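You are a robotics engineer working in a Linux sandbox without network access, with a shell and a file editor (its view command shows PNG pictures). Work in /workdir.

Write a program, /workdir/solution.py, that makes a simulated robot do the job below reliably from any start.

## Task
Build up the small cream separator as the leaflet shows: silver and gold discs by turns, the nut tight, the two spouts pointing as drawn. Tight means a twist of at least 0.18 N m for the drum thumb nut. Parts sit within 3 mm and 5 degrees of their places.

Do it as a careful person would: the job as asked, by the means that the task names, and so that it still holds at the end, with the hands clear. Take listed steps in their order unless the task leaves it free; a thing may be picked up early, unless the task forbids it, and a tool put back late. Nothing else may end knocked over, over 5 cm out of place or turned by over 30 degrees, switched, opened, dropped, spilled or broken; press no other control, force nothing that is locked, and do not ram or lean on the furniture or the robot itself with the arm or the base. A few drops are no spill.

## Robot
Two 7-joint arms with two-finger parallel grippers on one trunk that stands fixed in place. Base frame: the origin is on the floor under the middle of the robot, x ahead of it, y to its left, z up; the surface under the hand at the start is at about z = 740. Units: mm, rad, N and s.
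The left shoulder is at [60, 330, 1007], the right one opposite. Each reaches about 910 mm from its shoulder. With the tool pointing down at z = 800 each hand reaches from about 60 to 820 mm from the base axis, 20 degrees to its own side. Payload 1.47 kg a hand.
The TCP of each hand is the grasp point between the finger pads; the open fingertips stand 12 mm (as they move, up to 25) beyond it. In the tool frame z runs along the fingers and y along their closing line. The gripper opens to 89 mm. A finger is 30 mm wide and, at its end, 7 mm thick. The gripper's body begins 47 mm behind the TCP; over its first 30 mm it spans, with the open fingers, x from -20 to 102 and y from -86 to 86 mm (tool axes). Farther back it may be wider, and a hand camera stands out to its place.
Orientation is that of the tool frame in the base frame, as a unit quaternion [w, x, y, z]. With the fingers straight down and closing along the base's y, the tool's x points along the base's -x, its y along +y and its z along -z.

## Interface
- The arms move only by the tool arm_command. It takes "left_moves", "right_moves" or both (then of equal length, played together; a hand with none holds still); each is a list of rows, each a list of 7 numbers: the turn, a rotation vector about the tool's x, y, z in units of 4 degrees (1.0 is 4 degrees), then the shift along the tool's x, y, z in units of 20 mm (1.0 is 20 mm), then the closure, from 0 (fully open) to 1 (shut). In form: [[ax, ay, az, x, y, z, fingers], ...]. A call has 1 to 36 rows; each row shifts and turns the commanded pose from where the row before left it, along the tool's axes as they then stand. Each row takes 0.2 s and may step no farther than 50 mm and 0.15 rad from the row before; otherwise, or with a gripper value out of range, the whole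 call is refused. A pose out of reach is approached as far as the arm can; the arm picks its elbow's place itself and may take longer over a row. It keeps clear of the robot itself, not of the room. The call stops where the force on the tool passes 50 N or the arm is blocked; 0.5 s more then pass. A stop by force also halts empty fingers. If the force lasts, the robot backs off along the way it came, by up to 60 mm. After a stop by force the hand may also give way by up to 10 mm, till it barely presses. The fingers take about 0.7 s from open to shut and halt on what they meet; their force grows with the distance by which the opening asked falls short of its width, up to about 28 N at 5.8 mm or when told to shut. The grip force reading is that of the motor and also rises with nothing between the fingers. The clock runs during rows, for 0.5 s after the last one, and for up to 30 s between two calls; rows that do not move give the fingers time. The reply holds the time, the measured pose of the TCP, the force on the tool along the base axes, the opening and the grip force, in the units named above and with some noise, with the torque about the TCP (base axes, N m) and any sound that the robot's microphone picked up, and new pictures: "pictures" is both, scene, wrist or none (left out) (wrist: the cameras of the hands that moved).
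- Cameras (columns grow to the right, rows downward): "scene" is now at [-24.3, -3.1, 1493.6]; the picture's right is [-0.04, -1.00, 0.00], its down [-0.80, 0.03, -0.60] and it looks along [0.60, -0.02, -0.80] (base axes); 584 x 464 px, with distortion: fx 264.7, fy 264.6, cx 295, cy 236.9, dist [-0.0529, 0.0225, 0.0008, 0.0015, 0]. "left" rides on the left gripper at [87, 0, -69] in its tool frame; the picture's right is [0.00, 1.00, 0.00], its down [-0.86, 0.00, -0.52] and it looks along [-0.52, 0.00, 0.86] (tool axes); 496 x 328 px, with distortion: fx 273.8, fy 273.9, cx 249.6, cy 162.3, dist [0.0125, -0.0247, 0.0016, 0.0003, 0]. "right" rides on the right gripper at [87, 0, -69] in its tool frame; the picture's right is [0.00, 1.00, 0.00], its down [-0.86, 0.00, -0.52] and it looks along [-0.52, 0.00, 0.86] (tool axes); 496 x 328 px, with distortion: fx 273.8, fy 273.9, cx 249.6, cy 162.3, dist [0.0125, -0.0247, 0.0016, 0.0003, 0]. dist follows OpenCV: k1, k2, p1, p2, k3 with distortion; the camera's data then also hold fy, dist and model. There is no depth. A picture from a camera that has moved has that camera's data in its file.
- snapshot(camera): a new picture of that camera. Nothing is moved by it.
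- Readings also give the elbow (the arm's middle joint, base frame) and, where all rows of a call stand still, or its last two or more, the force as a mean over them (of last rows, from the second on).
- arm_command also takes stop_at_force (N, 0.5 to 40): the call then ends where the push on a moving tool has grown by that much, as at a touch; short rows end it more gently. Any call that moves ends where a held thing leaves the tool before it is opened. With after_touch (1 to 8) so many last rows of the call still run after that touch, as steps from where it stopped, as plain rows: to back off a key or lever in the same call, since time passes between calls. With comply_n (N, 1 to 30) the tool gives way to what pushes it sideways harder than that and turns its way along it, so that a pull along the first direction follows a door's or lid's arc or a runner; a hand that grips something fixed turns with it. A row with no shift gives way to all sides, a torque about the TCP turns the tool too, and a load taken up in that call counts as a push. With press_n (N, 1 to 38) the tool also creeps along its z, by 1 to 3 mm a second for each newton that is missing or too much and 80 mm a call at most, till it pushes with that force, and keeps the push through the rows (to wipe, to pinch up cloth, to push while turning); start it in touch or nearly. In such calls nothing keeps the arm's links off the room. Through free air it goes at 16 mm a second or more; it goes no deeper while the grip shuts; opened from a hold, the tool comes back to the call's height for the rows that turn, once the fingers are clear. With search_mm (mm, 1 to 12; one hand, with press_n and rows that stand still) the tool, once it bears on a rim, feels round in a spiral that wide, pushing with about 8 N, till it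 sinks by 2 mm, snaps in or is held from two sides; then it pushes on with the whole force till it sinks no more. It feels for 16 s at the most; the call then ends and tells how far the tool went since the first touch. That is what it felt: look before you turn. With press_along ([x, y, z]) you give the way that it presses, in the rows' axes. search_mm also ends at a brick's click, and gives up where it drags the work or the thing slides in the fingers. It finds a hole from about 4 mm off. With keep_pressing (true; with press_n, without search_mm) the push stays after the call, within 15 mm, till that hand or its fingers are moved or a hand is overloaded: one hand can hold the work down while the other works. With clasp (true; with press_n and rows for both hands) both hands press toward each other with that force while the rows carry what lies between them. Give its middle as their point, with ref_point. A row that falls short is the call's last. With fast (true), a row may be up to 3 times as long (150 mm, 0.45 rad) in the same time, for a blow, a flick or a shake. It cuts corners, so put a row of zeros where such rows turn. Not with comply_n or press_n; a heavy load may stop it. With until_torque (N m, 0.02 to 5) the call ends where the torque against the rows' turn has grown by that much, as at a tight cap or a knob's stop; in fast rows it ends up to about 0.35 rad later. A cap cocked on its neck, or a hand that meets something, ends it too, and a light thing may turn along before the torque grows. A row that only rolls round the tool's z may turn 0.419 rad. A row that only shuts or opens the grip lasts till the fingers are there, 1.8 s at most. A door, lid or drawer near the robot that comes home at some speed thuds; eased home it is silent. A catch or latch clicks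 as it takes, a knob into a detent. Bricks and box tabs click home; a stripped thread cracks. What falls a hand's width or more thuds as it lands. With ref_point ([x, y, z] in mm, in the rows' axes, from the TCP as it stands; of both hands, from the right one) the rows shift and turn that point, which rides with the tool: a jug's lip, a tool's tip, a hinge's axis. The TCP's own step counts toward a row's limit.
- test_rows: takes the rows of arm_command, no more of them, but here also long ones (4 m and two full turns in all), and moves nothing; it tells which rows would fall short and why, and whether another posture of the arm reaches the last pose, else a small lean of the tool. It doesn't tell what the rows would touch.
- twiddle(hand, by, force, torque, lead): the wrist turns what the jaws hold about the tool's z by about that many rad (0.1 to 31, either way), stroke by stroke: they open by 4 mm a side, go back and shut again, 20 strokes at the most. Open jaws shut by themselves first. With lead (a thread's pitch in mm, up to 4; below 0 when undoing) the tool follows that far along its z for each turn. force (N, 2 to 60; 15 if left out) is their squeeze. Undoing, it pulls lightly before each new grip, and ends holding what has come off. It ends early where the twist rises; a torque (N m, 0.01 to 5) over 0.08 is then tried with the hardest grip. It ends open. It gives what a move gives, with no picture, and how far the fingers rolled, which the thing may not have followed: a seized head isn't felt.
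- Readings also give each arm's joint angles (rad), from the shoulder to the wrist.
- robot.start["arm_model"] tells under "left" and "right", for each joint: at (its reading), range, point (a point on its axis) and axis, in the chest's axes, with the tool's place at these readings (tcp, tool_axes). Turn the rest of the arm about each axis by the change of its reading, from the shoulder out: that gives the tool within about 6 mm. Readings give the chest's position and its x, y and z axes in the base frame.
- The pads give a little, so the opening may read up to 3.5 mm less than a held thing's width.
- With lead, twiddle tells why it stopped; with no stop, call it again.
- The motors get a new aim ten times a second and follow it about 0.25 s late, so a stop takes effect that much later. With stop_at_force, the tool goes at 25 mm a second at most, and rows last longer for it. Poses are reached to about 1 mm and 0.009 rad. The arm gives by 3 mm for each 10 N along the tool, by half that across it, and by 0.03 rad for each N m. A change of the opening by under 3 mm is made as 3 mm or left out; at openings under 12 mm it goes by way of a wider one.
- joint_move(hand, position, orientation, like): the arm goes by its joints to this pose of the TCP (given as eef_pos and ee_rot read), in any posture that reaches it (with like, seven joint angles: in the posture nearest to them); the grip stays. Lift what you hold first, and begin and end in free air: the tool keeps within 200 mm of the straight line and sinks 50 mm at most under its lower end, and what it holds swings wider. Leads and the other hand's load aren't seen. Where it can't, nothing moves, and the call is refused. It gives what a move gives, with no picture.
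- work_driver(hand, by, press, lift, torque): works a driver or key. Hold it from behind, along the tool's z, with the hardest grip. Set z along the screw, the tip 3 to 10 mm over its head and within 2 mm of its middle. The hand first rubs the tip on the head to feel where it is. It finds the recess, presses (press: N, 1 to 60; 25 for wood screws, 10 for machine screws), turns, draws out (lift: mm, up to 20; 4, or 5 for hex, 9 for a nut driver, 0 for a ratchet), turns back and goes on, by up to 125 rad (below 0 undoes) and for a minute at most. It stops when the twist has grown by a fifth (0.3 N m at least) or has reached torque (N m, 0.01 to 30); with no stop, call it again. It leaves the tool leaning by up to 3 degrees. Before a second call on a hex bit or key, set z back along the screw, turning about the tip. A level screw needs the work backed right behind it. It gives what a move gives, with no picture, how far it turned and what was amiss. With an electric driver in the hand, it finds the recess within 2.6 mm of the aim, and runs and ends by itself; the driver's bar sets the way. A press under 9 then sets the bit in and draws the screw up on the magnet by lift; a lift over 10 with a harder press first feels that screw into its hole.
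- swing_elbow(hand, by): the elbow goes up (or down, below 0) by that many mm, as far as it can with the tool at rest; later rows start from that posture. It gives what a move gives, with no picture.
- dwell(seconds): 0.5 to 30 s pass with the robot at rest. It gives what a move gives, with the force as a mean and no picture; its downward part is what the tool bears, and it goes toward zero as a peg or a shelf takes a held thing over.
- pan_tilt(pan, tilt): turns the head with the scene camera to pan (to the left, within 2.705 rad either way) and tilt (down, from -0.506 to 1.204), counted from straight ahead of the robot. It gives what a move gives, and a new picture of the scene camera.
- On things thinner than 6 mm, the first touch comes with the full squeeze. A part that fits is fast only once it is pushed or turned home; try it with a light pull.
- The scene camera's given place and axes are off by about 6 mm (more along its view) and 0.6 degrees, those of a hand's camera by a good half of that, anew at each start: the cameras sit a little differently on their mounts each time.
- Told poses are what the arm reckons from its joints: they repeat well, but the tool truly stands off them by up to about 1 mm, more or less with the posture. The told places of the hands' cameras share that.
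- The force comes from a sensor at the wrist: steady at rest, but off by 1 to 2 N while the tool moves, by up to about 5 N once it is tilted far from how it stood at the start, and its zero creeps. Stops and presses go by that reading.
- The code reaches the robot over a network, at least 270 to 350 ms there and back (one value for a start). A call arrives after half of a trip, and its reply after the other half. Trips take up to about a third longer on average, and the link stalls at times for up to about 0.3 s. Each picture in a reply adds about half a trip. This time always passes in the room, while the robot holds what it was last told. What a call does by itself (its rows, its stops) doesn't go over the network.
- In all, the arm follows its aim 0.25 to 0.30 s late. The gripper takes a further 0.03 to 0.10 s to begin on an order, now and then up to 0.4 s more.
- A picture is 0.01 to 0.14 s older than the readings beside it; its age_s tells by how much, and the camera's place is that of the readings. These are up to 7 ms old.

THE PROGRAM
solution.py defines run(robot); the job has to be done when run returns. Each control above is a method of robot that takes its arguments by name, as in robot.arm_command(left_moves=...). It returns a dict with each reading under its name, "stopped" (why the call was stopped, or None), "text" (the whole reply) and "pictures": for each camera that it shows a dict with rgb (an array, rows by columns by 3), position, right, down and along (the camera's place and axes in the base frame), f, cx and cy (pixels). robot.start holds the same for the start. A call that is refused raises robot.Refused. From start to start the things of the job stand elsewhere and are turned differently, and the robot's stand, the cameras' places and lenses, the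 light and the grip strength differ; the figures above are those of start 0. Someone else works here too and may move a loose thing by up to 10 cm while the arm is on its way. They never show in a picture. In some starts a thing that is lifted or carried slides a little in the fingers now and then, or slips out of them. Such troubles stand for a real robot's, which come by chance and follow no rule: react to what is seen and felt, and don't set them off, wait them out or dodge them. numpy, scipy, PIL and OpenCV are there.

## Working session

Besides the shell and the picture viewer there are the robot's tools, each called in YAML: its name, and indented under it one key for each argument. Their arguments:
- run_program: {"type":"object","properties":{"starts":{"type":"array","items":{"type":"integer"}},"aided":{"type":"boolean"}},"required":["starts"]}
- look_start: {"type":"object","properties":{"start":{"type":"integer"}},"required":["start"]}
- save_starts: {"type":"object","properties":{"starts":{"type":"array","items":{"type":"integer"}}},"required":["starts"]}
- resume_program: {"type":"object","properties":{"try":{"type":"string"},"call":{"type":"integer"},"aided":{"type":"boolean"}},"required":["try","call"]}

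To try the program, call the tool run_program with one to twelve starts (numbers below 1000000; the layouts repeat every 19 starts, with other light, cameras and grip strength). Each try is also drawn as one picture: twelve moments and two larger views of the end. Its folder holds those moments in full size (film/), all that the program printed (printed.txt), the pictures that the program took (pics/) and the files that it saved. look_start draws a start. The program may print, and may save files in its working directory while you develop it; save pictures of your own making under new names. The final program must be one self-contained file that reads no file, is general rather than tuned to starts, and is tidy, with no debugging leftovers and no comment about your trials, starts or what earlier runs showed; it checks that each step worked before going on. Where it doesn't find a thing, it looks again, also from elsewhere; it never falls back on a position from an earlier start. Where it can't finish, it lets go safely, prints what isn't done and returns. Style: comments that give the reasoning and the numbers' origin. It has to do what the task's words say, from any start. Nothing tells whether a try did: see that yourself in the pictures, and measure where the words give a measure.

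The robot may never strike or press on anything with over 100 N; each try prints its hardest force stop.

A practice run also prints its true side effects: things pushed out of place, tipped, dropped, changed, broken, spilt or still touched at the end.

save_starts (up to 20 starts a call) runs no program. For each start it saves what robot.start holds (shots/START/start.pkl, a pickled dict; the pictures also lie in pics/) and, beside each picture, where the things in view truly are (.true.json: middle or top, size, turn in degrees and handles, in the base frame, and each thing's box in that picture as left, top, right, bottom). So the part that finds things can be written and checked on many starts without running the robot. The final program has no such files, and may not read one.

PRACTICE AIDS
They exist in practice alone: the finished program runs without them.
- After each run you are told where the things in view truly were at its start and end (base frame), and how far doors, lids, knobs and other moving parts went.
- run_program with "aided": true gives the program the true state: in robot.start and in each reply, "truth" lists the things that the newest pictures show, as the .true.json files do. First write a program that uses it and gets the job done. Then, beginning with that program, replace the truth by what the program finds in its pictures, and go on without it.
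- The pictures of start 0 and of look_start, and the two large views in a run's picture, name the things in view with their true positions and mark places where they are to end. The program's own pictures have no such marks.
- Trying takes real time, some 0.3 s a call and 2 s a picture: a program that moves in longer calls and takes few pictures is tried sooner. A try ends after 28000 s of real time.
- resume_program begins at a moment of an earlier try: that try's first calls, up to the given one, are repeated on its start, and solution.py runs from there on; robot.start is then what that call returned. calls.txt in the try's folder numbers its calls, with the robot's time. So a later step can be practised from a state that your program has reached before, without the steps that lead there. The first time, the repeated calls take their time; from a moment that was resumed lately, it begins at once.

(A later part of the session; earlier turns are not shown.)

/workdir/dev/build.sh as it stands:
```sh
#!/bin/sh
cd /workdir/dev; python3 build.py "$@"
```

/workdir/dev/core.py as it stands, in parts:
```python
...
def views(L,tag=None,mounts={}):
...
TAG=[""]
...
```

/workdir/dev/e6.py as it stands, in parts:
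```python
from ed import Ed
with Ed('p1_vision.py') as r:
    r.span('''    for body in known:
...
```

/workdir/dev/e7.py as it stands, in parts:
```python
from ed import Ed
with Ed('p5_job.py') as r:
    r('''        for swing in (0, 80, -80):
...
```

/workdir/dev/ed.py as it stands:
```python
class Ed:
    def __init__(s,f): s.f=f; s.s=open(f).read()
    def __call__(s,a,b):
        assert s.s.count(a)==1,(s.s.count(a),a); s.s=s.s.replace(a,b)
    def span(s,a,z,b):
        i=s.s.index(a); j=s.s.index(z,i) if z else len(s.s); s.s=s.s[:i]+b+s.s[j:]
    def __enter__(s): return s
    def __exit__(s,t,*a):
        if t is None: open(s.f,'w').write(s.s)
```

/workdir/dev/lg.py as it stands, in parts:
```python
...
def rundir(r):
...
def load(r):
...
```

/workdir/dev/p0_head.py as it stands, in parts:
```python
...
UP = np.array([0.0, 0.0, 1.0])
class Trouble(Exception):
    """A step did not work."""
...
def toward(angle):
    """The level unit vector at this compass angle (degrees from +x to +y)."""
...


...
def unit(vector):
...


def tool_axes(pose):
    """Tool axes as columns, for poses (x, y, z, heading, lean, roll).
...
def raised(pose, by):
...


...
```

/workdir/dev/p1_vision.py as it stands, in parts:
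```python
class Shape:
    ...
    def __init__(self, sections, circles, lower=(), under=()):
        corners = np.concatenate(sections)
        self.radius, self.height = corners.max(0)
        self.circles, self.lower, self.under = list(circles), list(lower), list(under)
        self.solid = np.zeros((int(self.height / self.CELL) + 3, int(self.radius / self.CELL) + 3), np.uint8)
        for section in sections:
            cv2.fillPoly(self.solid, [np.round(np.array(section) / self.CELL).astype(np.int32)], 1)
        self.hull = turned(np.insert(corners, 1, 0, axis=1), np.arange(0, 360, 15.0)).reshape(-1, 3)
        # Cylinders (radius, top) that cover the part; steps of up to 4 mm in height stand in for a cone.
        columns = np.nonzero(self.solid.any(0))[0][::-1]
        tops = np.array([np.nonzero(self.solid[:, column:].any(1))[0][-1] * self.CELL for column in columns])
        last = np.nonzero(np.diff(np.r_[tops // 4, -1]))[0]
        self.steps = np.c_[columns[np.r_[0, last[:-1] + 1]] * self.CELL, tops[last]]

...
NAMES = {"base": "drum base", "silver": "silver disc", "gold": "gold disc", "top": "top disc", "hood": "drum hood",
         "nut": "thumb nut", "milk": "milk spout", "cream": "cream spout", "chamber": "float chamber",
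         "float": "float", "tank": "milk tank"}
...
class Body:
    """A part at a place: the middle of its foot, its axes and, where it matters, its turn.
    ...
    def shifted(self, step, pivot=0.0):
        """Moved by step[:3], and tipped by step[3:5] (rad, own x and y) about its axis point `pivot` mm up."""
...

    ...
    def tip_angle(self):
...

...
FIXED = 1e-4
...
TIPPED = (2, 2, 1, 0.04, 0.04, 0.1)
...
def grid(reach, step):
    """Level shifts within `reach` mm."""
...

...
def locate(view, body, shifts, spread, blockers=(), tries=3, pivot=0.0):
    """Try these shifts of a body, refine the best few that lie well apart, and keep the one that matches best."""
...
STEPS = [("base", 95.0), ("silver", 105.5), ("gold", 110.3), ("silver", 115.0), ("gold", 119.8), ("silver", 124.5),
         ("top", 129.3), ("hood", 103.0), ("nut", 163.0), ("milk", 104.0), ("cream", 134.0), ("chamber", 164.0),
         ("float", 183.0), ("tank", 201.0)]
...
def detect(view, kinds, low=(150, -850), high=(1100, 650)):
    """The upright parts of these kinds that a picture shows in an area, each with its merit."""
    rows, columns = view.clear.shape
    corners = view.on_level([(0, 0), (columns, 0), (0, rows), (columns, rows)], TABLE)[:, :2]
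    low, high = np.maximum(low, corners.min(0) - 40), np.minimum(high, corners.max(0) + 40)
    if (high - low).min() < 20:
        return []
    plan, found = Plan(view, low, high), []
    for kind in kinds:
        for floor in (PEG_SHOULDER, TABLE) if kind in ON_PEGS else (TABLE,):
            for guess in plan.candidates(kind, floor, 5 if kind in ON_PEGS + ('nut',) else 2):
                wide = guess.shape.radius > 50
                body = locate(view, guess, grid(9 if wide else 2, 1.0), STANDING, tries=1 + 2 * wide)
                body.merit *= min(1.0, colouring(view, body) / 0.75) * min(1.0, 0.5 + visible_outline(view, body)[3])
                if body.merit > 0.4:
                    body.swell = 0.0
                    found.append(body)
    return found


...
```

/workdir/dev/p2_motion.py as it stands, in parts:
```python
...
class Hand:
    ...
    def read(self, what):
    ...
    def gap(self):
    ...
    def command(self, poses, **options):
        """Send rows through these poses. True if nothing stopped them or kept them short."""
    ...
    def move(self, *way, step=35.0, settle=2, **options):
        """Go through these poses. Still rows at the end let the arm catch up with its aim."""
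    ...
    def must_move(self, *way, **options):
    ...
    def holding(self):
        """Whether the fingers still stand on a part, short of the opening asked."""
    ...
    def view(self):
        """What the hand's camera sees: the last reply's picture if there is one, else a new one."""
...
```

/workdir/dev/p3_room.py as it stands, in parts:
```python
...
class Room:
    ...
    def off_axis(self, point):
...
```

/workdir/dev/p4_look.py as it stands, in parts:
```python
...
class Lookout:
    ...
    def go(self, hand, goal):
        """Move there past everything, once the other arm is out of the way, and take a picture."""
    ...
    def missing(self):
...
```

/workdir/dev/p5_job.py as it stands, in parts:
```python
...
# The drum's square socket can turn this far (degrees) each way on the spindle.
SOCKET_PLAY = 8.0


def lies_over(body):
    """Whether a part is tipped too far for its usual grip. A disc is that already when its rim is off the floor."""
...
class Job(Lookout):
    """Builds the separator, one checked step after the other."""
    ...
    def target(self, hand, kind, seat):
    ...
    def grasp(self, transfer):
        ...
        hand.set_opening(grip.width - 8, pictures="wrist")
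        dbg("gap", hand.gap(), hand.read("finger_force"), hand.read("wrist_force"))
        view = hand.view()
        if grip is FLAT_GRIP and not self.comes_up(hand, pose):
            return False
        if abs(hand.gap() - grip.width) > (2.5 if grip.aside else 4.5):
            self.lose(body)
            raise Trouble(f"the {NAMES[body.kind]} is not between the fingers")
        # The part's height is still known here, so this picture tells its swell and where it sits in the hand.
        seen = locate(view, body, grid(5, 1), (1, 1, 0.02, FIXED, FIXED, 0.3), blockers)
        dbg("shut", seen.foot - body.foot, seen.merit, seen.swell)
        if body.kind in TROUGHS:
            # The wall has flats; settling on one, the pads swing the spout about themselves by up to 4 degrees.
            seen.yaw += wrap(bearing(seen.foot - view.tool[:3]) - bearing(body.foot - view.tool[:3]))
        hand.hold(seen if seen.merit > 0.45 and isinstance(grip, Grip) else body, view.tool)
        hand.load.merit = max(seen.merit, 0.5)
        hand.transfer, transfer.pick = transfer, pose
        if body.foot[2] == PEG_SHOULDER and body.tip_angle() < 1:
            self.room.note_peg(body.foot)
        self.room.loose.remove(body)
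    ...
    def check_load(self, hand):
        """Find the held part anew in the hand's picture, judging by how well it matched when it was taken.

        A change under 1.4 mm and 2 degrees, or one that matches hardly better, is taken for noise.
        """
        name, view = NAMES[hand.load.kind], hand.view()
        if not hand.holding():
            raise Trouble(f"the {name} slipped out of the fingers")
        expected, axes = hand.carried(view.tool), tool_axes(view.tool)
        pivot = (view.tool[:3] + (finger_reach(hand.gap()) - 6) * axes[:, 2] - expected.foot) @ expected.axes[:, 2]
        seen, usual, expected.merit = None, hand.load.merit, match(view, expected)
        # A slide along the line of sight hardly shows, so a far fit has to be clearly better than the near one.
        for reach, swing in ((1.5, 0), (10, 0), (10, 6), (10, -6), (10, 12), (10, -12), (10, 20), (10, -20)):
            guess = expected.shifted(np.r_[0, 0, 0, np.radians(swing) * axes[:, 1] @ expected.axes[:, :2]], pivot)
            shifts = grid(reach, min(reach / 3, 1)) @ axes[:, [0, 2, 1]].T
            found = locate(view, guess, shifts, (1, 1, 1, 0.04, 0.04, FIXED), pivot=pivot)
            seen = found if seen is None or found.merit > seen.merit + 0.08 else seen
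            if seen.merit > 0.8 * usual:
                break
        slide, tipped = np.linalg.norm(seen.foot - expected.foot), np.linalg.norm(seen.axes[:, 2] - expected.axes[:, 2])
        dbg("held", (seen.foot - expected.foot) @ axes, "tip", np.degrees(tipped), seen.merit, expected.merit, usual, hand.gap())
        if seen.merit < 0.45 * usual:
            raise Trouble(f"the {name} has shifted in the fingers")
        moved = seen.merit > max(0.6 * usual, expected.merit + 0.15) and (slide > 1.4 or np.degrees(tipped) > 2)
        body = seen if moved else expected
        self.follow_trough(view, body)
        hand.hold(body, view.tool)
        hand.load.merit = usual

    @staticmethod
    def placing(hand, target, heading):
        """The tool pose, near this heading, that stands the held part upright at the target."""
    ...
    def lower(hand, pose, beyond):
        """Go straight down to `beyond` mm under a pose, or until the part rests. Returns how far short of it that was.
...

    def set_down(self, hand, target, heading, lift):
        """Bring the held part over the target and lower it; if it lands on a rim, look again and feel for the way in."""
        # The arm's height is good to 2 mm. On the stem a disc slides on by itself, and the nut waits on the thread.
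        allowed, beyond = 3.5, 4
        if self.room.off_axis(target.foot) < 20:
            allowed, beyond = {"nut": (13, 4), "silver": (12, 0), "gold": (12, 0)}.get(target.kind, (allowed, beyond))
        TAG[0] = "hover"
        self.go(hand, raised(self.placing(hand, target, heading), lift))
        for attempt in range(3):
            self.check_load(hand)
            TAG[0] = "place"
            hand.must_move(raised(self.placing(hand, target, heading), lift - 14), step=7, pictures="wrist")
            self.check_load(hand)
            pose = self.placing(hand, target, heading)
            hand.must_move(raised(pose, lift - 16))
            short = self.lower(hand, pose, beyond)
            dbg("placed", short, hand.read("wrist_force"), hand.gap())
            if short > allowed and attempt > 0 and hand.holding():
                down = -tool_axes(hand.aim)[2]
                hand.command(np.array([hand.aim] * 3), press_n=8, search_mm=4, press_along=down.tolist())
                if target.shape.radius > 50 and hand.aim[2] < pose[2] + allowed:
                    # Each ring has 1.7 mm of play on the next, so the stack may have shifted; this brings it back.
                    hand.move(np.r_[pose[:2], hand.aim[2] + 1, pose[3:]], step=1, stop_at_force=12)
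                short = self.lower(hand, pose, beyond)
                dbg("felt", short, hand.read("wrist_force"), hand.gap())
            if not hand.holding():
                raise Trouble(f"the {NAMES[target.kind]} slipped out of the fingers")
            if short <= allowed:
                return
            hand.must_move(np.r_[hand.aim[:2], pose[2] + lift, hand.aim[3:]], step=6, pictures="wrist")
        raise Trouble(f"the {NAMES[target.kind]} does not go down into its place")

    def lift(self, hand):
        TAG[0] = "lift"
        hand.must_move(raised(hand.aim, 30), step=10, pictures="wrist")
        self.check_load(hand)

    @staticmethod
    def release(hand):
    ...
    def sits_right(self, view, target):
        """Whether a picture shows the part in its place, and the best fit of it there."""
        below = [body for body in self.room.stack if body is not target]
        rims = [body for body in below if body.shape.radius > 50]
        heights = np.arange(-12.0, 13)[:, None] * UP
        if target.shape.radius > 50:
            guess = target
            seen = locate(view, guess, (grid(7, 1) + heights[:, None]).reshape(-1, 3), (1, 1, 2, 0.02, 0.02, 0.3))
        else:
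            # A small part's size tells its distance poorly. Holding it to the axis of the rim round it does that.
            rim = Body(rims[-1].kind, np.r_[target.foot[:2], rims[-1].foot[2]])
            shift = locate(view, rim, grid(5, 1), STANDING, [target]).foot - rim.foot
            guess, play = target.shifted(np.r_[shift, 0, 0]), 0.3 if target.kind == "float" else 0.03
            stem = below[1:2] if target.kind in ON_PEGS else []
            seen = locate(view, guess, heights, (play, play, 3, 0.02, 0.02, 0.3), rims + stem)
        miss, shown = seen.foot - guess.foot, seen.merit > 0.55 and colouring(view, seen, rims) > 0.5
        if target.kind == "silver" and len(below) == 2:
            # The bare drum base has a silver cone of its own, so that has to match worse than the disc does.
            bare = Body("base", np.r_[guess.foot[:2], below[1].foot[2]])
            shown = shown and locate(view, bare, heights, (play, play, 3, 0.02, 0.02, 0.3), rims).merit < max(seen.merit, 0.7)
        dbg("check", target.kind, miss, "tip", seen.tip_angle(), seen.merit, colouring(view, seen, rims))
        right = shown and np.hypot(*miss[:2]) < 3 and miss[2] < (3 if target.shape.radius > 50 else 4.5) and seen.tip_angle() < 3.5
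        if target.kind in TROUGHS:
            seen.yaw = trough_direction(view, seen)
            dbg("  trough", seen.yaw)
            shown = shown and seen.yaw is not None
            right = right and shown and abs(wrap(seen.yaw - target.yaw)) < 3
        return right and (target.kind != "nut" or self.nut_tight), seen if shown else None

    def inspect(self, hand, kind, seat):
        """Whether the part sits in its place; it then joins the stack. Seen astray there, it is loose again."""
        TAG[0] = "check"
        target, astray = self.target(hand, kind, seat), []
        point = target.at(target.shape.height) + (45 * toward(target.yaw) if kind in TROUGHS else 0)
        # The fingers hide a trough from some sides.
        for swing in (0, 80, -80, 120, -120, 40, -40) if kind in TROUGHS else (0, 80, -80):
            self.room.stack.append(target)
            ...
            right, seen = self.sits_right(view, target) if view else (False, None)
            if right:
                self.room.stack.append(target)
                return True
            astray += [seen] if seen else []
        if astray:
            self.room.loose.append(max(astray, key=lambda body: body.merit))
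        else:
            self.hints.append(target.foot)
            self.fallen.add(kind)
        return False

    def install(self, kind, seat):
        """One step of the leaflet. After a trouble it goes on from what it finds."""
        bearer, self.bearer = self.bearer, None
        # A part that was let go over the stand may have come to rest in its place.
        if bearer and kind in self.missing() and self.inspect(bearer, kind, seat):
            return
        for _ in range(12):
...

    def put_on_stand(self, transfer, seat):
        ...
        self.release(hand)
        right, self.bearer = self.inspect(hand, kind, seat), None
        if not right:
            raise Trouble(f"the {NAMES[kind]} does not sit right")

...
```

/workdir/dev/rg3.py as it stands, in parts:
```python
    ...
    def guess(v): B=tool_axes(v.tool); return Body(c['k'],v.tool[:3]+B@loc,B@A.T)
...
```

```bash
cd /workdir/dev; grep -n "radius > 50" p*.py; cat > /tmp/e.py <<'E'
from ed import Ed
import re
with Ed('p1_vision.py') as r:
    r('''        self.radius, self.height = corners.max(0)
''','''        self.radius, self.height = corners.max(0)
        # The wide parts stand on one another's rims, the others are inside them.
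        self.wide = self.radius > 50
''')
    r('''                wide = guess.shape.radius > 50
''','''                wide = guess.shape.wide
''')
with Ed('p5_job.py') as r:
    r.s=r.s.replace('.shape.radius > 50','.shape.wide')
    r('''        # The part's height is still known here, so this picture tells its swell and where it sits in the hand.
        seen = locate(view, body, grid(5, 1), (1, 1, 0.02, FIXED, FIXED, 0.3), blockers)
''','''        # The part's height is still known here, so this picture tells its swell and where it sits in the hand.
        # A wide part's size tells its height better than the arm does.
        seen = locate(view, body, grid(5, 1), (1, 1, 1.5 if body.shape.wide else 0.02, FIXED, FIXED, 0.3), blockers)
''')
    r('''        A change under 1.4 mm and 2 degrees, or one that matches hardly better, is taken for noise.
''','''        A wide part shows its place to 0.5 mm. For the others, a change under 1.4 mm
        and 2 degrees, or one that matches hardly better, is taken for noise.
''')
    r('''            found = locate(view, guess, shifts, (1, 1, 1, 0.04, 0.04, FIXED), pivot=pivot)
''','''            found = locate(view, guess, shifts, (2, 2, 2, 0.03, 0.03, 0.3) if wide else (1, 1, 1, 0.04, 0.04, FIXED),
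                           pivot=pivot)
''')
    r('''        name, view = NAMES[hand.load.kind], hand.view()
''','''        name, wide, view = NAMES[hand.load.kind], hand.load.shape.wide, hand.view()
''')
    r('''        moved = seen.merit > max(0.6 * usual, expected.merit + 0.15) and (slide > 1.4 or np.degrees(tipped) > 2)
        body = seen if moved else expected
''','''        plain = wide or seen.merit > expected.merit + 0.15 and (slide > 1.4 or np.degrees(tipped) > 2)
        body = seen if plain and seen.merit > 0.6 * usual else expected
''')
    r('''        hand.load.merit = usual
''','''        hand.load.merit = max(usual, seen.merit) if wide else usual
''')
    r.span('    def set_down(','    def lift(','''    def set_down(self, hand, target, heading, lift):
        """Bring the held part over the target and lower it; if it lands on a rim, look again and find the way in."""
        # The arm's height is good to 2 mm. On the stem a disc slides on by itself, and the nut waits on the thread.
        allowed, beyond = 3.5, 4
        if self.room.off_axis(target.foot) < 20:
            allowed, beyond = {"nut": (13, 4), "silver": (12, 0), "gold": (12, 0), "float": (6, 4)}.get(target.kind, (3.5, 4))
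        # Feeling round under pressure would drag the loose rings aside, so over them other places are tried from above.
        on_rings = target.shape.wide or target.kind == "float"
        asides = [0 * UP] * 2 + (RING_TRIES if on_rings else [0 * UP])
        TAG[0] = "hover"
        self.go(hand, raised(self.placing(hand, target, heading), lift))
        self.check_load(hand)
        for attempt, aside in enumerate(asides):
            TAG[0] = "place"
            hand.must_move(raised(self.placing(hand, target, heading), lift - 14), step=7, pictures="wrist")
            self.check_load(hand)
            pose = self.placing(hand, target, heading)
            hand.must_move(pose + np.r_[aside + (lift - 16) * UP, 0, 0, 0])
            short = self.lower(hand, pose, beyond)
            dbg("placed", short, hand.read("wrist_force"), hand.gap(), aside)
            if short <= allowed and aside.any():
                # The rings below stood aside; drawing this one to the middle brings them back.
                hand.move(np.r_[(pose[:3] - 0.4 * aside)[:2], hand.aim[2] + 1, pose[3:]], raised(pose, short + 1),
                          step=1, stop_at_force=12)
                short = self.lower(hand, pose, beyond)
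            elif short > allowed and attempt > 0 and not on_rings and hand.holding():
                down = -tool_axes(hand.aim)[2]
                hand.command(np.array([hand.aim] * 3), press_n=8, search_mm=4, press_along=down.tolist())
                short = self.lower(hand, pose, beyond)
                dbg("felt", short, hand.read("wrist_force"), hand.gap())
            if not hand.holding():
                raise Trouble(f"the {NAMES[target.kind]} slipped out of the fingers")
            if short <= allowed:
                return
            hand.must_move(np.r_[hand.aim[:2], pose[2] + max(lift - 14, short + 6), hand.aim[3:]], step=6, settle=0)
        raise Trouble(f"the {NAMES[target.kind]} does not go down into its place")

''')
    r('''SOCKET_PLAY = 8.0
''','''SOCKET_PLAY = 8.0
# Each ring has 1.7 mm of play on the next, so the uppermost may stand up to 5 mm aside. These shifts cover that.
RING_TRIES = [*2.7 * toward(np.array([0.0, 180, 60, 240, 120, 300])), *5 * toward(np.arange(20.0, 360, 40))]
''')
    r('''            seen = locate(view, guess, (grid(7, 1) + heights[:, None]).reshape(-1, 3), (1, 1, 2, 0.02, 0.02, 0.3))
''','''            seen = locate(view, guess, (grid(7, 1) + heights[:, None]).reshape(-1, 3), (1, 1, 2, 0.02, 0.02, 0.3))
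            # With one side of its 8 mm skirt left on the rim, a ring stands 4 mm high and is tipped by 0.08 rad or more.
            for tip in 0.11 * toward(np.arange(0.0, 360, 45)) if seen.merit < 0.75 else ():
                cocked = locate(view, guess.shifted(np.r_[4 * UP, tip[:2]]), grid(7, 1), (2, 2, 2, 0.04, 0.04, 0.3))
                seen = cocked if cocked.merit > seen.merit + 0.05 else seen
''')
    r('''            if right:
                self.room.stack.append(target)
                return True
''','''            if right:
                self.room.stack.append(target)
                self.bearer = None
                return True
''')
    r('''        else:
            self.hints.append(target.foot)
            self.fallen.add(kind)
        return False
''','''        else:
            self.hints.append(target.foot)
            self.fallen.add(kind)
            self.bearer = None
        return False
''')
    r('''        bearer, self.bearer = self.bearer, None
        # A part that was let go over the stand may have come to rest in its place.
        if bearer and kind in self.missing() and self.inspect(bearer, kind, seat):
''','''        # A part that was let go over the stand may have come to rest in its place.
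        if self.bearer and kind in self.missing() and self.inspect(self.bearer, kind, seat):
''')
    r('''        right, self.bearer = self.inspect(hand, kind, seat), None
        if not right:
''','''        if not self.inspect(hand, kind, seat):
''')
E
PYTHONPATH=. python3 /tmp/e.py; cat > t9.py <<'E'
from core import *
L=load('29:42'); S=pickle.load(open(rundir('29:42')+'/states.pkl','rb')); s=list(S.values())[0]
M=dict(zip(('left','right'),map(np.array,s['mounts']))); C=dict(zip(('left','right'),map(np.array,s['centres'])))
V={v.n:v for v in views(L,None,M) if v.cam!='scene'}
def dbg(*a): print(*[np.round(v,2) if isinstance(v,(float,np.ndarray,np.floating)) else v for v in a])
class R: pass
j=Job.__new__(Job); j.room=R(); j.nut_tight=True
j.room.stack=[Body('stand',C['left'],yaw=0)]+[Body(k,C['left']+h*UP) for k,h in STEPS[:-1]]
import time
for n in (365,366,367):
    t=time.time(); ok,seen=j.sits_right(V[n],Body('tank',C['left']+201*UP)); print(ok,seen and seen.axes[:,2],time.time()-t)
b=locate(V[373],seen,grid(8,1),TIPPED,pivot=53); print(b.merit,b.tip_angle(),b.foot-seen.foot)
E
python3 t9.py; grep -h "check tank" ../runs/029*/dbg.txt | awk '{printf "%s ", $(NF-1)}'
```

```text
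p1_vision.py:472:                wide = guess.shape.radius > 50
p5_job.py:245:                if target.shape.radius > 50 and hand.aim[2] < pose[2] + allowed:
p5_job.py:301:        rims = [body for body in below if body.shape.radius > 50]
p5_job.py:303:        if target.shape.radius > 50:
p5_job.py:319:        right = shown and np.hypot(*miss[:2]) < 3 and miss[2] < (3 if target.shape.radius > 50 else 4.5) and seen.tip_angle() < 3.5
False [ 0.11 -0.06  0.99] 0.3746330738067627
False [ 0.11 -0.06  0.99] 0.3566551208496094
False [ 0.1  -0.06  0.99] 0.32816052436828613
0.8104858104858105 7.064387621662939 [-0.83 -0.2  -1.19]
0.87 0.87 0.97 0.89 0.84 0.82 0.92 0.85 0.84 0.96 0.99 0.57 0.54 0.56 
```

```bash
cd /workdir/dev; cat > /tmp/e.py <<'E'
from ed import Ed
with Ed('p5_job.py') as r:
    r('''                # The rings below stood aside; drawing this one to the middle brings them back.
                hand.move(np.r_[(pose[:3] - 0.4 * aside)[:2], hand.aim[2] + 1, pose[3:]], raised(pose, short + 1),
                          step=1, stop_at_force=12)
''','''                # The rings below stood aside; drawing this part past the middle by their play brings them back.
                middle = raised(pose, short + 1)
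                hand.move(middle - np.r_[1.7 * unit(aside), 0, 0, 0], middle, step=1, stop_at_force=12)
''')
E
PYTHONPATH=. python3 /tmp/e.py; ./build.sh state=29:42:311; tail -3 ../runs/029_start42/calls.txt | cut -c1-200; sed -n 310,313p ../runs/029_start42/calls.txt | cut -c1-150
```

```text
482 1949.0 s arm_command
483 1952.8 s arm_command
484 1954.2 s joint_move
310 1140.4 s arm_command
311 1144.5 s arm_command
312 1150.3 s arm_command
313 1155.3 s arm_command
```

resume_program:
  try: "029_start42"
  call: 311
  aided: true

```text
start 42: the program ran to its end; ended at 1227 s after 39 calls; force stops 0; side effects: none; picture: runs/030_start42/film.png
truly, at the start (base frame, mm): drum base middle [722.0, 67.0, 779.0], turned 114.0 degrees; cone disc middle [477.0, 66.0, 771.0], turned -89.0 degrees; cone disc middle [388.0, 153.0, 771.0], turned -89.0 degrees; cone disc middle [390.0, -23.0, 771.0], turned -89.0 degrees; cone disc middle [478.0, -22.0, 771.0], turned -89.0 degrees; cone disc middle [389.0, 65.0, 771.0], turned -89.0 degrees; top disc middle [476.0, 154.0, 775.0], turned -89.0 degrees; drum hood middle [447.0, -172.0, 770.0], turned 50.0 degrees; milk spout middle [404.0, -371.0, 759.0], turned -89.0 degrees; cream spout middle [632.0, -340.0, 759.0], turned 18.0 degrees; float chamber middle [427.0, -589.0, 762.0], turned 78.0 degrees; float middle [652.0, -488.0, 752.0], turned -1.0 degrees; milk tank middle [689.0, 247.0, 794.0], turned -167.0 degrees; drum thumb nut middle [767.0, -49.0, 746.0], turned -103.0 degrees; peg board middle [433.0, 66.0, 760.0], turned -89.0 degrees; separator stand crank middle [652.0, -150.0, 781.0], turned to 0.0 degrees (shut 0.0, open 360.0)
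truly, at the end (base frame, mm): milk spout middle [526.0, -126.0, 863.0], turned 135.0 degrees; cream spout middle [525.0, -172.0, 893.0], turned -135.0 degrees; float chamber middle [550.0, -150.0, 926.0], turned 132.0 degrees; milk tank middle [550.0, -149.0, 995.0], turned 152.0 degrees
truly, parts that move: separator stand crank turns from 0 (shut) to 360 (open) degrees: 0 at the start, 0 to 0 on the way, 0 at the end
calls 39 cpu 2.2
```

```bash
cd /workdir/dev; cut -c1-120 ../runs/030_start42/dbg.txt | sed -E 's/ +/ /g'; grep -B12 -m1 TROUBLE ../runs/029_start42/dbg.txt | cut -c1-140;  grep -A14 -m1 TROUBLE ../runs/029_start42/dbg.txt | cut -c1-140
```

```text
[0] ===== tank left [690.15 248.17 851.5 -7.4 16. 0. ] [ 550.83 -151.13 1052.48 -44.42 16. 0. ] -37.52
[2] look tank [ 0.14 -1.03 0.13] 0.85 1.0
[4] down 0.63 0.67
[5] gap 23.7 28.2 [ 0.1 -0.5 0.4]
[5] shut [0.18 0.3 0.22] 0.52 -0.05
[6] held [-1.24 0.01 -0.18] tip 1.01 0.77 0.51 0.52 23.7
[7] held [0.05 0.32 0. ] tip 0.26 0.75 0.71 0.77 23.7
[8] held [0.52 0.17 0.02] tip 0.11 0.76 0.61 0.77 23.7
[10] placed 7.29 [-0.2 0.4 -1.2] 23.7 [0. 0. 0.]
[12] held [ 0.24 -0.07 -0.05] tip 0.27 0.76 0.7 0.77 23.7
[14] placed 7.61 [ 0. 0.3 -1.5] 23.7 [0. 0. 0.]
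[16] held [ 0.52 -0.07 0.37] tip 0.29 0.73 0.65 0.77 23.7
[18] placed 7.6 [ 0.3 0.1 -1.1] 23.7 [2.7 0. 0. ]
[20] held [-0.17 0.04 -0.46] tip 0.07 0.75 0.46 0.77 23.7
[22] placed 6.89 [-0.3 0.1 -2. ] 23.7 [-2.7 0. 0. ]
[24] held [1.29 0.32 0.52] tip 0.97 0.8 0.59 0.77 23.7
[26] placed 7.64 [-0.2 -0.2 -1.7] 23.7 [1.35 2.34 0. ]
[28] held [0.36 0.15 0.2 ] tip 0.03 0.83 0.52 0.8 23.7
[30] placed 7.65 [ 0.1 -0.1 -1.4] 23.7 [-1.35 -2.34 0. ]
[32] held [-0.52 0.06 -0.26] tip 0.12 0.79 0.33 0.83 23.7
[34] placed 0.16 [-0.2 0.1 -1.7] 23.2 [-1.35 2.34 0. ]
[39] check tank [-0.04 1.37 0.71] tip 0.41 0.96 1.0
[34] held [-0.11 -0.06 -0.13] tip 0.11 0.93 0.89 0.9 13.6
[35] held [-0.1   0.15 -0.38] tip 0.38 0.91 0.8 0.9 13.6
[36] held [-0.05  0.34 -0.23] tip 0.44 0.93 0.81 0.9 13.6
[39] placed 0.02 [ 0.8 -0.3  0.5] 13.6
[42] check base [-0.01 -0.01 -0.99] tip 0.34 0.87 1.0
[42] ===== silver right [390.48 -21.61 777.09  43.     0.     0.  ] [ 549.72 -150.03  875.14   20.17    0.      0.  ] -57.04
[45] look silver [-0.38 -0.51 -0.15] 0.98 1.0
[47] down 0.8 0.79
[48] gap 54.5 27.4 [0.  0.5 0.3]
[48] shut [ 0.09  1.37 -0.  ] 0.95 -0.04
[49] held [-0.72 -0.27  0.46] tip 1.63 0.95 0.77 0.95 54.5
[50] held [-0.47 -0.03 -1.67] tip 0.74 0.39 0.25 0.95 53.6
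[50] TROUBLE the silver disc has shifted in the fingers
[50] TROUBLE the silver disc has shifted in the fingers
[58] search ['silver'] [389.3 -23.4 740. ] 0
[59]   strays silver [([391.0, -23.0, 770.0], 0.99), ([391.0, -23.0, 748.0], 0.82), ([386.0, -22.0, 748.0], 0.83)]
[62]   measure silver [390.91 -23.18 769.87] tip 0.31 low 21.47 0.97
[62] ===== silver right [389.45  66.15 777.08  50.23   0.     0.  ] [ 549.72 -150.03  875.14   50.17    0.      0.  ] -52.45
[63] look silver [-0.29 -0.01 -0.23] 0.97 0.97
[65] down 0.99 0.78
[66] gap 54.7 27.6 [-0.1  0.   0.1]
[66] shut [-1.04  0.56 -0.  ] 0.89 -0.08
[67] held [-0.39 -0.45  0.52] tip 1.62 0.97 0.76 0.89 54.7
[68] held [-0.83 -0.05  0.85] tip 1.64 0.97 0.63 0.89 54.7
[69] held [-0.66 -0.69  0.49] tip 1.76 0.97 0.79 0.89 54.7
[72] placed -0.02 [ 0.2  0.3 -0.2] 54.7
[75] check silver [-0.    0.   -0.64] tip 0.52 0.51 0.94
[76] check silver [ 0.01 -0.    2.57] tip 0.31 0.76 0.97
```

```bash
cd /workdir/dev; ./build.sh
```

```text
(no output)
```

run_program:
  starts: [43,44,45,46,47,48,49,50,51,52,53,54]
  aided: true

```text
start 43: the program ran to its end; ended at 953 s after 265 calls; force stops 0; side effects: none; picture: runs/031_start43/film.png
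truly, at the start (base frame, mm): drum base middle [423.0, -84.0, 779.0], turned -87.0 degrees; cone disc middle [558.0, 109.0, 771.0], turned -96.0 degrees; cone disc middle [479.0, 205.0, 771.0], turned -96.0 degrees; cone disc middle [462.0, 30.0, 771.0], turned -96.0 degrees; cone disc middle [549.0, 21.0, 771.0], turned -96.0 degrees; cone disc middle [470.0, 117.0, 771.0], turned -96.0 degrees; top disc middle [567.0, 196.0, 775.0], turned -96.0 degrees; drum hood middle [448.0, -221.0, 770.0], turned -5.0 degrees; milk spout middle [465.0, -399.0, 759.0], turned -51.0 degrees; cream spout middle [690.0, -317.0, 759.0], turned -73.0 degrees; float chamber middle [500.0, -635.0, 762.0], turned 64.0 degrees; float middle [710.0, -473.0, 752.0], turned 58.0 degrees; milk tank middle [758.0, 204.0, 794.0], turned 126.0 degrees; drum thumb nut middle [784.0, -68.0, 746.0], turned 78.0 degrees; peg board middle [514.0, 113.0, 760.0], turned -96.0 degrees
truly, at the end (base frame, mm): milk spout middle [577.0, -127.0, 863.0], turned 135.0 degrees; cream spout middle [578.0, -173.0, 893.0], turned -135.0 degrees; float chamber middle [600.0, -150.0, 926.0], turned 108.0 degrees; milk tank middle [600.0, -150.0, 995.0], turned 94.0 degrees
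truly, parts that move: separator stand crank turns from 0 (shut) to 360 (open) degrees: 0 at the start, 0 to 0 on the way, 0 at the end
Trouble: the right hand stopped short (stopped in row 16 (right hand): the held thing left the tool; the commanded pose is now the measured one).
The separator is built up.
calls 265 cpu 48.6

start 44: the program ran to its end; ended at 938 s after 256 calls; force stops 0; side effects: none; picture: runs/031_start44/film.png
truly, at the start (base frame, mm): drum base middle [415.0, -105.0, 779.0], turned 53.0 degrees; cone disc middle [478.0, 151.0, 771.0], turned -88.0 degrees; cone disc middle [387.0, 235.0, 771.0], turned -88.0 degrees; cone disc middle [393.0, 60.0, 771.0], turned -88.0 degrees; cone disc middle [481.0, 63.0, 771.0], turned -88.0 degrees; cone disc middle [390.0, 148.0, 771.0], turned -88.0 degrees; top disc middle [475.0, 239.0, 775.0], turned -88.0 degrees; drum hood middle [662.0, -196.0, 770.0], turned 165.0 degrees; milk spout middle [406.0, -332.0, 759.0], turned 116.0 degrees; cream spout middle [624.0, -361.0, 759.0], turned 143.0 degrees; float chamber middle [534.0, -673.0, 762.0], turned 8.0 degrees; float middle [629.0, -553.0, 752.0], turned -118.0 degrees; milk tank middle [751.0, 137.0, 794.0], turned -84.0 degrees; drum thumb nut middle [542.0, -35.0, 746.0], turned 168.0 degrees; separator stand crank middle [652.0, -150.0, 781.0], turned to 0.0 degrees (shut 0.0, open 360.0); peg board middle [434.0, 149.0, 760.0], turned -88.0 degrees
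truly, at the end (base frame, mm): milk spout middle [528.0, -127.0, 863.0], turned 134.0 degrees; cream spout middle [527.0, -174.0, 893.0], turned -135.0 degrees; float chamber middle [551.0, -150.0, 926.0], turned 53.0 degrees; milk tank middle [551.0, -151.0, 995.0], turned -112.0 degrees
truly, parts that move: separator stand crank turns from 0 (shut) to 360 (open) degrees: 0 at the start, 0 to 0 on the way, 0 at the end
Trouble: the silver disc does not sit right.
The separator is built up.
calls 256 cpu 39.0

start 45: the program ran to its end; ended at 923 s after 258 calls; force stops 0; side effects: none; picture: runs/031_start45/film.png
truly, at the start (base frame, mm): drum base middle [455.0, 27.0, 779.0], turned -25.0 degrees; cone disc middle [596.0, 251.0, 771.0], turned -98.0 degrees; cone disc middle [521.0, 350.0, 771.0], turned -98.0 degrees; cone disc middle [497.0, 175.0, 771.0], turned -98.0 degrees; cone disc middle [584.0, 163.0, 771.0], turned -98.0 degrees; cone disc middle [509.0, 262.0, 771.0], turned -98.0 degrees; top disc middle [608.0, 338.0, 775.0], turned -98.0 degrees; drum hood middle [474.0, -125.0, 770.0], turned -48.0 degrees; milk spout middle [511.0, -291.0, 759.0], turned -104.0 degrees; cream spout middle [714.0, -236.0, 759.0], turned -94.0 degrees; float chamber middle [459.0, -501.0, 762.0], turned 144.0 degrees; float middle [619.0, -446.0, 752.0], turned -145.0 degrees; milk tank middle [778.0, -13.0, 794.0], turned 27.0 degrees; drum thumb nut middle [576.0, 1.0, 746.0], turned 107.0 degrees; peg board middle [553.0, 256.0, 760.0], turned -98.0 degrees
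truly, at the end (base frame, mm): drum base middle [600.0, -100.0, 874.0], turned -1.0 degrees; cone disc middle [601.0, -100.0, 864.0], turned -116.0 degrees; cone disc middle [600.0, -100.0, 869.0], turned -100.0 degrees; cone disc middle [601.0, -100.0, 859.0], turned -116.0 degrees; cone disc middle [600.0, -100.0, 874.0], turned -81.0 degrees; top disc middle [600.0, -100.0, 883.0], turned -141.0 degrees; drum hood middle [600.0, -100.0, 873.0], turned -83.0 degrees; milk spout middle [578.0, -77.0, 863.0], turned 135.0 degrees; cream spout middle [578.0, -122.0, 893.0], turned -134.0 degrees; float chamber middle [600.0, -98.0, 926.0], turned -178.0 degrees; milk tank middle [599.0, -100.0, 995.0], turned 26.0 degrees; drum thumb nut middle [600.0, -100.0, 910.0], turned 162.0 degrees
truly, parts that move: separator stand crank turns from 0 (shut) to 360 (open) degrees: 0 at the start, 0 to 0 on the way, 0 at the end
Trouble: the milk spout has gone from under the hand.
Trouble: the milk tank does not sit right.
The separator is built up.
calls 258 cpu 41.5

start 46: the program ran to its end; ended at 855 s after 232 calls; force stops 0; side effects: none; picture: runs/031_start46/film.png
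truly, at the start (base frame, mm): drum base middle [734.0, -29.0, 779.0], turned 73.0 degrees; cone disc middle [505.0, 100.0, 771.0], turned -92.0 degrees; cone disc middle [420.0, 191.0, 771.0], turned -92.0 degrees; cone disc middle [414.0, 15.0, 771.0], turned -92.0 degrees; cone disc middle [502.0, 12.0, 771.0], turned -92.0 degrees; cone disc middle [417.0, 103.0, 771.0], turned -92.0 degrees; top disc middle [508.0, 188.0, 775.0], turned -92.0 degrees; drum hood middle [486.0, -93.0, 770.0], turned 38.0 degrees; milk spout middle [517.0, -273.0, 759.0], turned -67.0 degrees; cream spout middle [709.0, -299.0, 759.0], turned -114.0 degrees; float chamber middle [532.0, -549.0, 762.0], turned -162.0 degrees; float middle [723.0, -524.0, 752.0], turned 165.0 degrees; milk tank middle [715.0, 322.0, 794.0], turned -180.0 degrees; drum thumb nut middle [607.0, 30.0, 746.0], turned 74.0 degrees; peg board middle [461.0, 101.0, 760.0], turned -92.0 degrees
truly, at the end (base frame, mm): milk spout middle [577.0, -76.0, 863.0], turned 134.0 degrees; cream spout middle [577.0, -123.0, 893.0], turned -135.0 degrees; float chamber middle [601.0, -100.0, 926.0], turned -123.0 degrees; milk tank middle [600.0, -100.0, 995.0], turned 143.0 degrees
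truly, parts that move: separator stand crank turns from 0 (shut) to 360 (open) degrees: 0 at the start, 0 to 0 on the way, 0 at the end
The separator is built up.
calls 232 cpu 36.9

start 47: the program ran to its end; ended at 840 s after 231 calls; force stops 0; side effects: none; picture: runs/031_start47/film.png
truly, at the start (base frame, mm): drum base middle [485.0, 8.0, 779.0], turned -147.0 degrees; cone disc middle [572.0, 209.0, 771.0], turned -85.0 degrees; cone disc middle [477.0, 289.0, 771.0], turned -85.0 degrees; cone disc middle [492.0, 114.0, 771.0], turned -85.0 degrees; cone disc middle [580.0, 121.0, 771.0], turned -85.0 degrees; cone disc middle [485.0, 201.0, 771.0], turned -85.0 degrees; top disc middle [565.0, 296.0, 775.0], turned -85.0 degrees; drum hood middle [512.0, -120.0, 770.0], turned 153.0 degrees; milk spout middle [531.0, -309.0, 759.0], turned 165.0 degrees; cream spout middle [753.0, -320.0, 759.0], turned 131.0 degrees; float chamber middle [611.0, -558.0, 762.0], turned 67.0 degrees; float middle [758.0, -508.0, 752.0], turned -11.0 degrees; milk tank middle [730.0, 226.0, 794.0], turned 89.0 degrees; drum thumb nut middle [565.0, -9.0, 746.0], turned 171.0 degrees; peg board middle [529.0, 205.0, 760.0], turned -85.0 degrees; separator stand crank middle [752.0, -100.0, 781.0], turned to 0.0 degrees (shut 0.0, open 360.0)
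truly, at the end (base frame, mm): milk spout middle [627.0, -76.0, 863.0], turned 135.0 degrees; cream spout middle [627.0, -123.0, 893.0], turned -134.0 degrees; float chamber middle [650.0, -100.0, 926.0], turned 100.0 degrees; milk tank middle [651.0, -101.0, 995.0], turned 71.0 degrees
truly, parts that move: separator stand crank turns from 0 (shut) to 360 (open) degrees: 0 at the start, 0 to 0 on the way, 0 at the end
The separator is built up.
calls 231 cpu 38.4

start 48: the program ran to its end; ended at 865 s after 240 calls; force stops 0; side effects: none; picture: runs/031_start48/film.png
truly, at the start (base frame, mm): drum base middle [380.0, -14.0, 779.0], turned -18.0 degrees; cone disc middle [473.0, 194.0, 771.0], turned -93.0 degrees; cone disc middle [390.0, 287.0, 771.0], turned -93.0 degrees; cone disc middle [380.0, 111.0, 771.0], turned -93.0 degrees; cone disc middle [468.0, 106.0, 771.0], turned -93.0 degrees; cone disc middle [385.0, 199.0, 771.0], turned -93.0 degrees; top disc middle [478.0, 282.0, 775.0], turned -93.0 degrees; drum hood middle [379.0, -141.0, 770.0], turned -19.0 degrees; milk spout middle [389.0, -303.0, 759.0], turned 77.0 degrees; cream spout middle [557.0, -358.0, 759.0], turned 96.0 degrees; float chamber middle [541.0, -562.0, 762.0], turned -152.0 degrees; float middle [706.0, -70.0, 752.0], turned 78.0 degrees; milk tank middle [736.0, 130.0, 794.0], turned 76.0 degrees; drum thumb nut middle [568.0, -168.0, 746.0], turned -50.0 degrees; peg board middle [429.0, 196.0, 760.0], turned -93.0 degrees; separator stand crank middle [602.0, -100.0, 781.0], turned to 0.0 degrees (shut 0.0, open 360.0)
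truly, at the end (base frame, mm): milk spout middle [477.0, -77.0, 863.0], turned 135.0 degrees; cream spout middle [478.0, -123.0, 893.0], turned -135.0 degrees; float chamber middle [500.0, -100.0, 926.0], turned -112.0 degrees; milk tank middle [501.0, -100.0, 995.0], turned 48.0 degrees
truly, parts that move: separator stand crank turns from 0 (shut) to 360 (open) degrees: 0 at the start, 0 to 0 on the way, 0 at the end
The separator is built up.
calls 240 cpu 38.3

start 49: the program ran to its end; ended at 894 s after 246 calls; force stops 0; side effects: none; picture: runs/031_start49/film.png
truly, at the start (base frame, mm): drum base middle [354.0, -26.0, 779.0], turned -128.0 degrees; cone disc middle [363.0, 280.0, 771.0], turned -80.0 degrees; cone disc middle [261.0, 351.0, 771.0], turned -80.0 degrees; cone disc middle [292.0, 178.0, 771.0], turned -80.0 degrees; cone disc middle [379.0, 193.0, 771.0], turned -80.0 degrees; cone disc middle [277.0, 264.0, 771.0], turned -80.0 degrees; top disc middle [347.0, 367.0, 775.0], turned -80.0 degrees; drum hood middle [518.0, 137.0, 770.0], turned 128.0 degrees; milk spout middle [278.0, -221.0, 759.0], turned -104.0 degrees; cream spout middle [476.0, -241.0, 759.0], turned 13.0 degrees; float chamber middle [343.0, -487.0, 762.0], turned -9.0 degrees; float middle [567.0, -444.0, 752.0], turned 133.0 degrees; milk tank middle [694.0, 204.0, 794.0], turned -98.0 degrees; drum thumb nut middle [388.0, 57.0, 746.0], turned -107.0 degrees; separator stand crank middle [552.0, -50.0, 781.0], turned to 0.0 degrees (shut 0.0, open 360.0); peg board middle [320.0, 272.0, 760.0], turned -80.0 degrees
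truly, at the end (base frame, mm): milk spout middle [427.0, -27.0, 863.0], turned 134.0 degrees; cream spout middle [427.0, -73.0, 893.0], turned -135.0 degrees; float chamber middle [450.0, -49.0, 926.0], turned 26.0 degrees; milk tank middle [450.0, -50.0, 995.0], turned -130.0 degrees; peg board middle [320.0, 272.0, 760.0], turned -80.0 degrees
truly, parts that move: separator stand crank turns from 0 (shut) to 360 (open) degrees: 0 at the start, 0 to 0 on the way, 0 at the end
Trouble: the float has gone from under the hand.
The separator is built up.
calls 246 cpu 36.6

start 50: the program ran to its end; ended at 973 s after 262 calls; force stops 0; side effects: none; picture: runs/031_start50/film.png
truly, at the start (base frame, mm): drum base middle [621.0, 2.0, 779.0], turned 51.0 degrees; cone disc middle [452.0, 216.0, 771.0], turned -89.0 degrees; cone disc middle [362.0, 303.0, 771.0], turned -89.0 degrees; cone disc middle [365.0, 127.0, 771.0], turned -89.0 degrees; cone disc middle [453.0, 128.0, 771.0], turned -89.0 degrees; cone disc middle [364.0, 215.0, 771.0], turned -89.0 degrees; top disc middle [450.0, 304.0, 775.0], turned -89.0 degrees; drum hood middle [433.0, -62.0, 770.0], turned 151.0 degrees; milk spout middle [405.0, -304.0, 759.0], turned 162.0 degrees; cream spout middle [580.0, -308.0, 759.0], turned -90.0 degrees; float chamber middle [499.0, -514.0, 762.0], turned 107.0 degrees; float middle [711.0, -324.0, 752.0], turned 47.0 degrees; milk tank middle [654.0, 276.0, 794.0], turned 84.0 degrees; drum thumb nut middle [586.0, 128.0, 746.0], turned -172.0 degrees; peg board middle [408.0, 215.0, 760.0], turned -89.0 degrees; separator stand crank middle [652.0, -100.0, 781.0], turned to 0.0 degrees (shut 0.0, open 360.0)
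truly, at the end (base frame, mm): milk spout middle [528.0, -76.0, 863.0], turned 133.0 degrees; cream spout middle [527.0, -124.0, 893.0], turned -134.0 degrees; float chamber middle [551.0, -100.0, 926.0], turned 144.0 degrees; milk tank middle [551.0, -100.0, 995.0], turned 48.0 degrees
truly, parts that move: separator stand crank turns from 0 (shut) to 360 (open) degrees: 0 at the start, 0 to 0 on the way, 0 at the end
Trouble: the top disc is not where it was.
Trouble: the silver disc has shifted in the fingers.
The separator is built up.
calls 262 cpu 48.5

start 51: the program ran to its end; ended at 856 s after 231 calls; force stops 0; side effects: none; picture: runs/031_start51/film.png
truly, at the start (base frame, mm): drum base middle [413.0, -23.0, 779.0], turned 8.0 degrees; cone disc middle [408.0, 198.0, 771.0], turned -85.0 degrees; cone disc middle [312.0, 277.0, 771.0], turned -85.0 degrees; cone disc middle [329.0, 102.0, 771.0], turned -85.0 degrees; cone disc middle [417.0, 110.0, 771.0], turned -85.0 degrees; cone disc middle [321.0, 189.0, 771.0], turned -85.0 degrees; top disc middle [400.0, 285.0, 775.0], turned -85.0 degrees; drum hood middle [315.0, -121.0, 770.0], turned 82.0 degrees; milk spout middle [368.0, -289.0, 759.0], turned 116.0 degrees; cream spout middle [574.0, -265.0, 759.0], turned -9.0 degrees; float chamber middle [368.0, -519.0, 762.0], turned 112.0 degrees; float middle [579.0, -467.0, 752.0], turned 90.0 degrees; milk tank middle [758.0, 141.0, 794.0], turned 114.0 degrees; drum thumb nut middle [389.0, -106.0, 746.0], turned -157.0 degrees; separator stand crank middle [602.0, -100.0, 781.0], turned to 0.0 degrees (shut 0.0, open 360.0); peg board middle [365.0, 193.0, 760.0], turned -85.0 degrees
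truly, at the end (base frame, mm): milk spout middle [478.0, -76.0, 863.0], turned 135.0 degrees; cream spout middle [477.0, -123.0, 893.0], turned -135.0 degrees; float chamber middle [500.0, -100.0, 926.0], turned 163.0 degrees; milk tank middle [501.0, -100.0, 995.0], turned 88.0 degrees
truly, parts that move: separator stand crank turns from 0 (shut) to 360 (open) degrees: 0 at the start, 0 to 0 on the way, 0 at the end
The separator is built up.
calls 231 cpu 38.3

start 52: the program ran to its end; ended at 815 s after 229 calls; force stops 0; side effects: none; picture: runs/031_start52/film.png
truly, at the start (base frame, mm): drum base middle [496.0, -34.0, 779.0], turned -114.0 degrees; cone disc middle [560.0, 170.0, 771.0], turned -84.0 degrees; cone disc middle [464.0, 249.0, 771.0], turned -84.0 degrees; cone disc middle [482.0, 74.0, 771.0], turned -84.0 degrees; cone disc middle [570.0, 83.0, 771.0], turned -84.0 degrees; cone disc middle [473.0, 161.0, 771.0], turned -84.0 degrees; top disc middle [551.0, 258.0, 775.0], turned -84.0 degrees; drum hood middle [525.0, -190.0, 770.0], turned -3.0 degrees; milk spout middle [491.0, -368.0, 759.0], turned -93.0 degrees; cream spout middle [739.0, -304.0, 759.0], turned -103.0 degrees; float chamber middle [580.0, -559.0, 762.0], turned 172.0 degrees; float middle [602.0, -321.0, 752.0], turned 84.0 degrees; milk tank middle [791.0, 104.0, 794.0], turned -129.0 degrees; drum thumb nut middle [628.0, -11.0, 746.0], turned 91.0 degrees; peg board middle [517.0, 166.0, 760.0], turned -84.0 degrees
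truly, at the end (base frame, mm): milk spout middle [627.0, -127.0, 863.0], turned 135.0 degrees; cream spout middle [627.0, -173.0, 893.0], turned -135.0 degrees; float chamber middle [649.0, -150.0, 926.0], turned -158.0 degrees; milk tank middle [650.0, -150.0, 995.0], turned -132.0 degrees
truly, parts that move: separator stand crank turns from 0 (shut) to 360 (open) degrees: 0 at the start, 0 to 0 on the way, 0 at the end
The separator is built up.
calls 229 cpu 36.0

start 53: the program ran to its end; ended at 879 s after 240 calls; force stops 0; side effects: none; picture: runs/031_start53/film.png
truly, at the start (base frame, mm): drum base middle [387.0, 71.0, 779.0], turned -6.0 degrees; cone disc middle [477.0, 270.0, 771.0], turned -94.0 degrees; cone disc middle [395.0, 364.0, 771.0], turned -94.0 degrees; cone disc middle [384.0, 188.0, 771.0], turned -94.0 degrees; cone disc middle [472.0, 183.0, 771.0], turned -94.0 degrees; cone disc middle [390.0, 276.0, 771.0], turned -94.0 degrees; top disc middle [483.0, 358.0, 775.0], turned -94.0 degrees; drum hood middle [420.0, -40.0, 770.0], turned -16.0 degrees; milk spout middle [448.0, -212.0, 759.0], turned -85.0 degrees; cream spout middle [634.0, -213.0, 759.0], turned -75.0 degrees; float chamber middle [500.0, -412.0, 762.0], turned 44.0 degrees; float middle [696.0, -393.0, 752.0], turned -65.0 degrees; milk tank middle [653.0, 187.0, 794.0], turned -32.0 degrees; drum thumb nut middle [470.0, 71.0, 746.0], turned 55.0 degrees; peg board middle [433.0, 273.0, 760.0], turned -94.0 degrees; separator stand crank middle [652.0, 0.0, 781.0], turned to 0.0 degrees (shut 0.0, open 360.0)
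truly, at the end (base frame, mm): milk spout middle [528.0, 23.0, 863.0], turned 135.0 degrees; cream spout middle [527.0, -22.0, 893.0], turned -136.0 degrees; float chamber middle [550.0, 0.0, 926.0], turned 88.0 degrees; milk tank middle [550.0, 0.0, 995.0], turned -52.0 degrees; peg board middle [433.0, 273.0, 760.0], turned -94.0 degrees
truly, parts that move: separator stand crank turns from 0 (shut) to 360 (open) degrees: 0 at the start, 0 to 0 on the way, 0 at the end
Trouble: the fingers met something over the thumb nut.
The separator is built up.
calls 240 cpu 38.7

start 54: the program ran to its end; ended at 857 s after 242 calls; force stops 0; side effects: none; picture: runs/031_start54/film.png
truly, at the start (base frame, mm): drum base middle [378.0, 118.0, 779.0], turned 118.0 degrees; cone disc middle [458.0, 311.0, 771.0], turned -91.0 degrees; cone disc middle [372.0, 400.0, 771.0], turned -91.0 degrees; cone disc middle [369.0, 224.0, 771.0], turned -91.0 degrees; cone disc middle [457.0, 223.0, 771.0], turned -91.0 degrees; cone disc middle [370.0, 312.0, 771.0], turned -91.0 degrees; top disc middle [460.0, 399.0, 775.0], turned -91.0 degrees; drum hood middle [357.0, -44.0, 770.0], turned -29.0 degrees; milk spout middle [405.0, -220.0, 759.0], turned 159.0 degrees; cream spout middle [640.0, -218.0, 759.0], turned -100.0 degrees; float chamber middle [528.0, -427.0, 762.0], turned 27.0 degrees; float middle [664.0, -394.0, 752.0], turned -54.0 degrees; milk tank middle [642.0, 312.0, 794.0], turned 148.0 degrees; drum thumb nut middle [789.0, 63.0, 746.0], turned -122.0 degrees; peg board middle [414.0, 311.0, 760.0], turned -91.0 degrees; separator stand crank middle [652.0, 0.0, 781.0], turned to 0.0 degrees (shut 0.0, open 360.0)
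truly, at the end (base frame, mm): milk spout middle [528.0, 24.0, 863.0], turned 135.0 degrees; cream spout middle [527.0, -23.0, 893.0], turned -136.0 degrees; float chamber middle [550.0, 0.0, 926.0], turned 71.0 degrees; milk tank middle [551.0, 0.0, 995.0], turned 116.0 degrees; peg board middle [414.0, 311.0, 760.0], turned -91.0 degrees
truly, parts that move: separator stand crank turns from 0 (shut) to 360 (open) degrees: 0 at the start, 0 to 0 on the way, 0 at the end
The separator is built up.
calls 242 cpu 36.2
```

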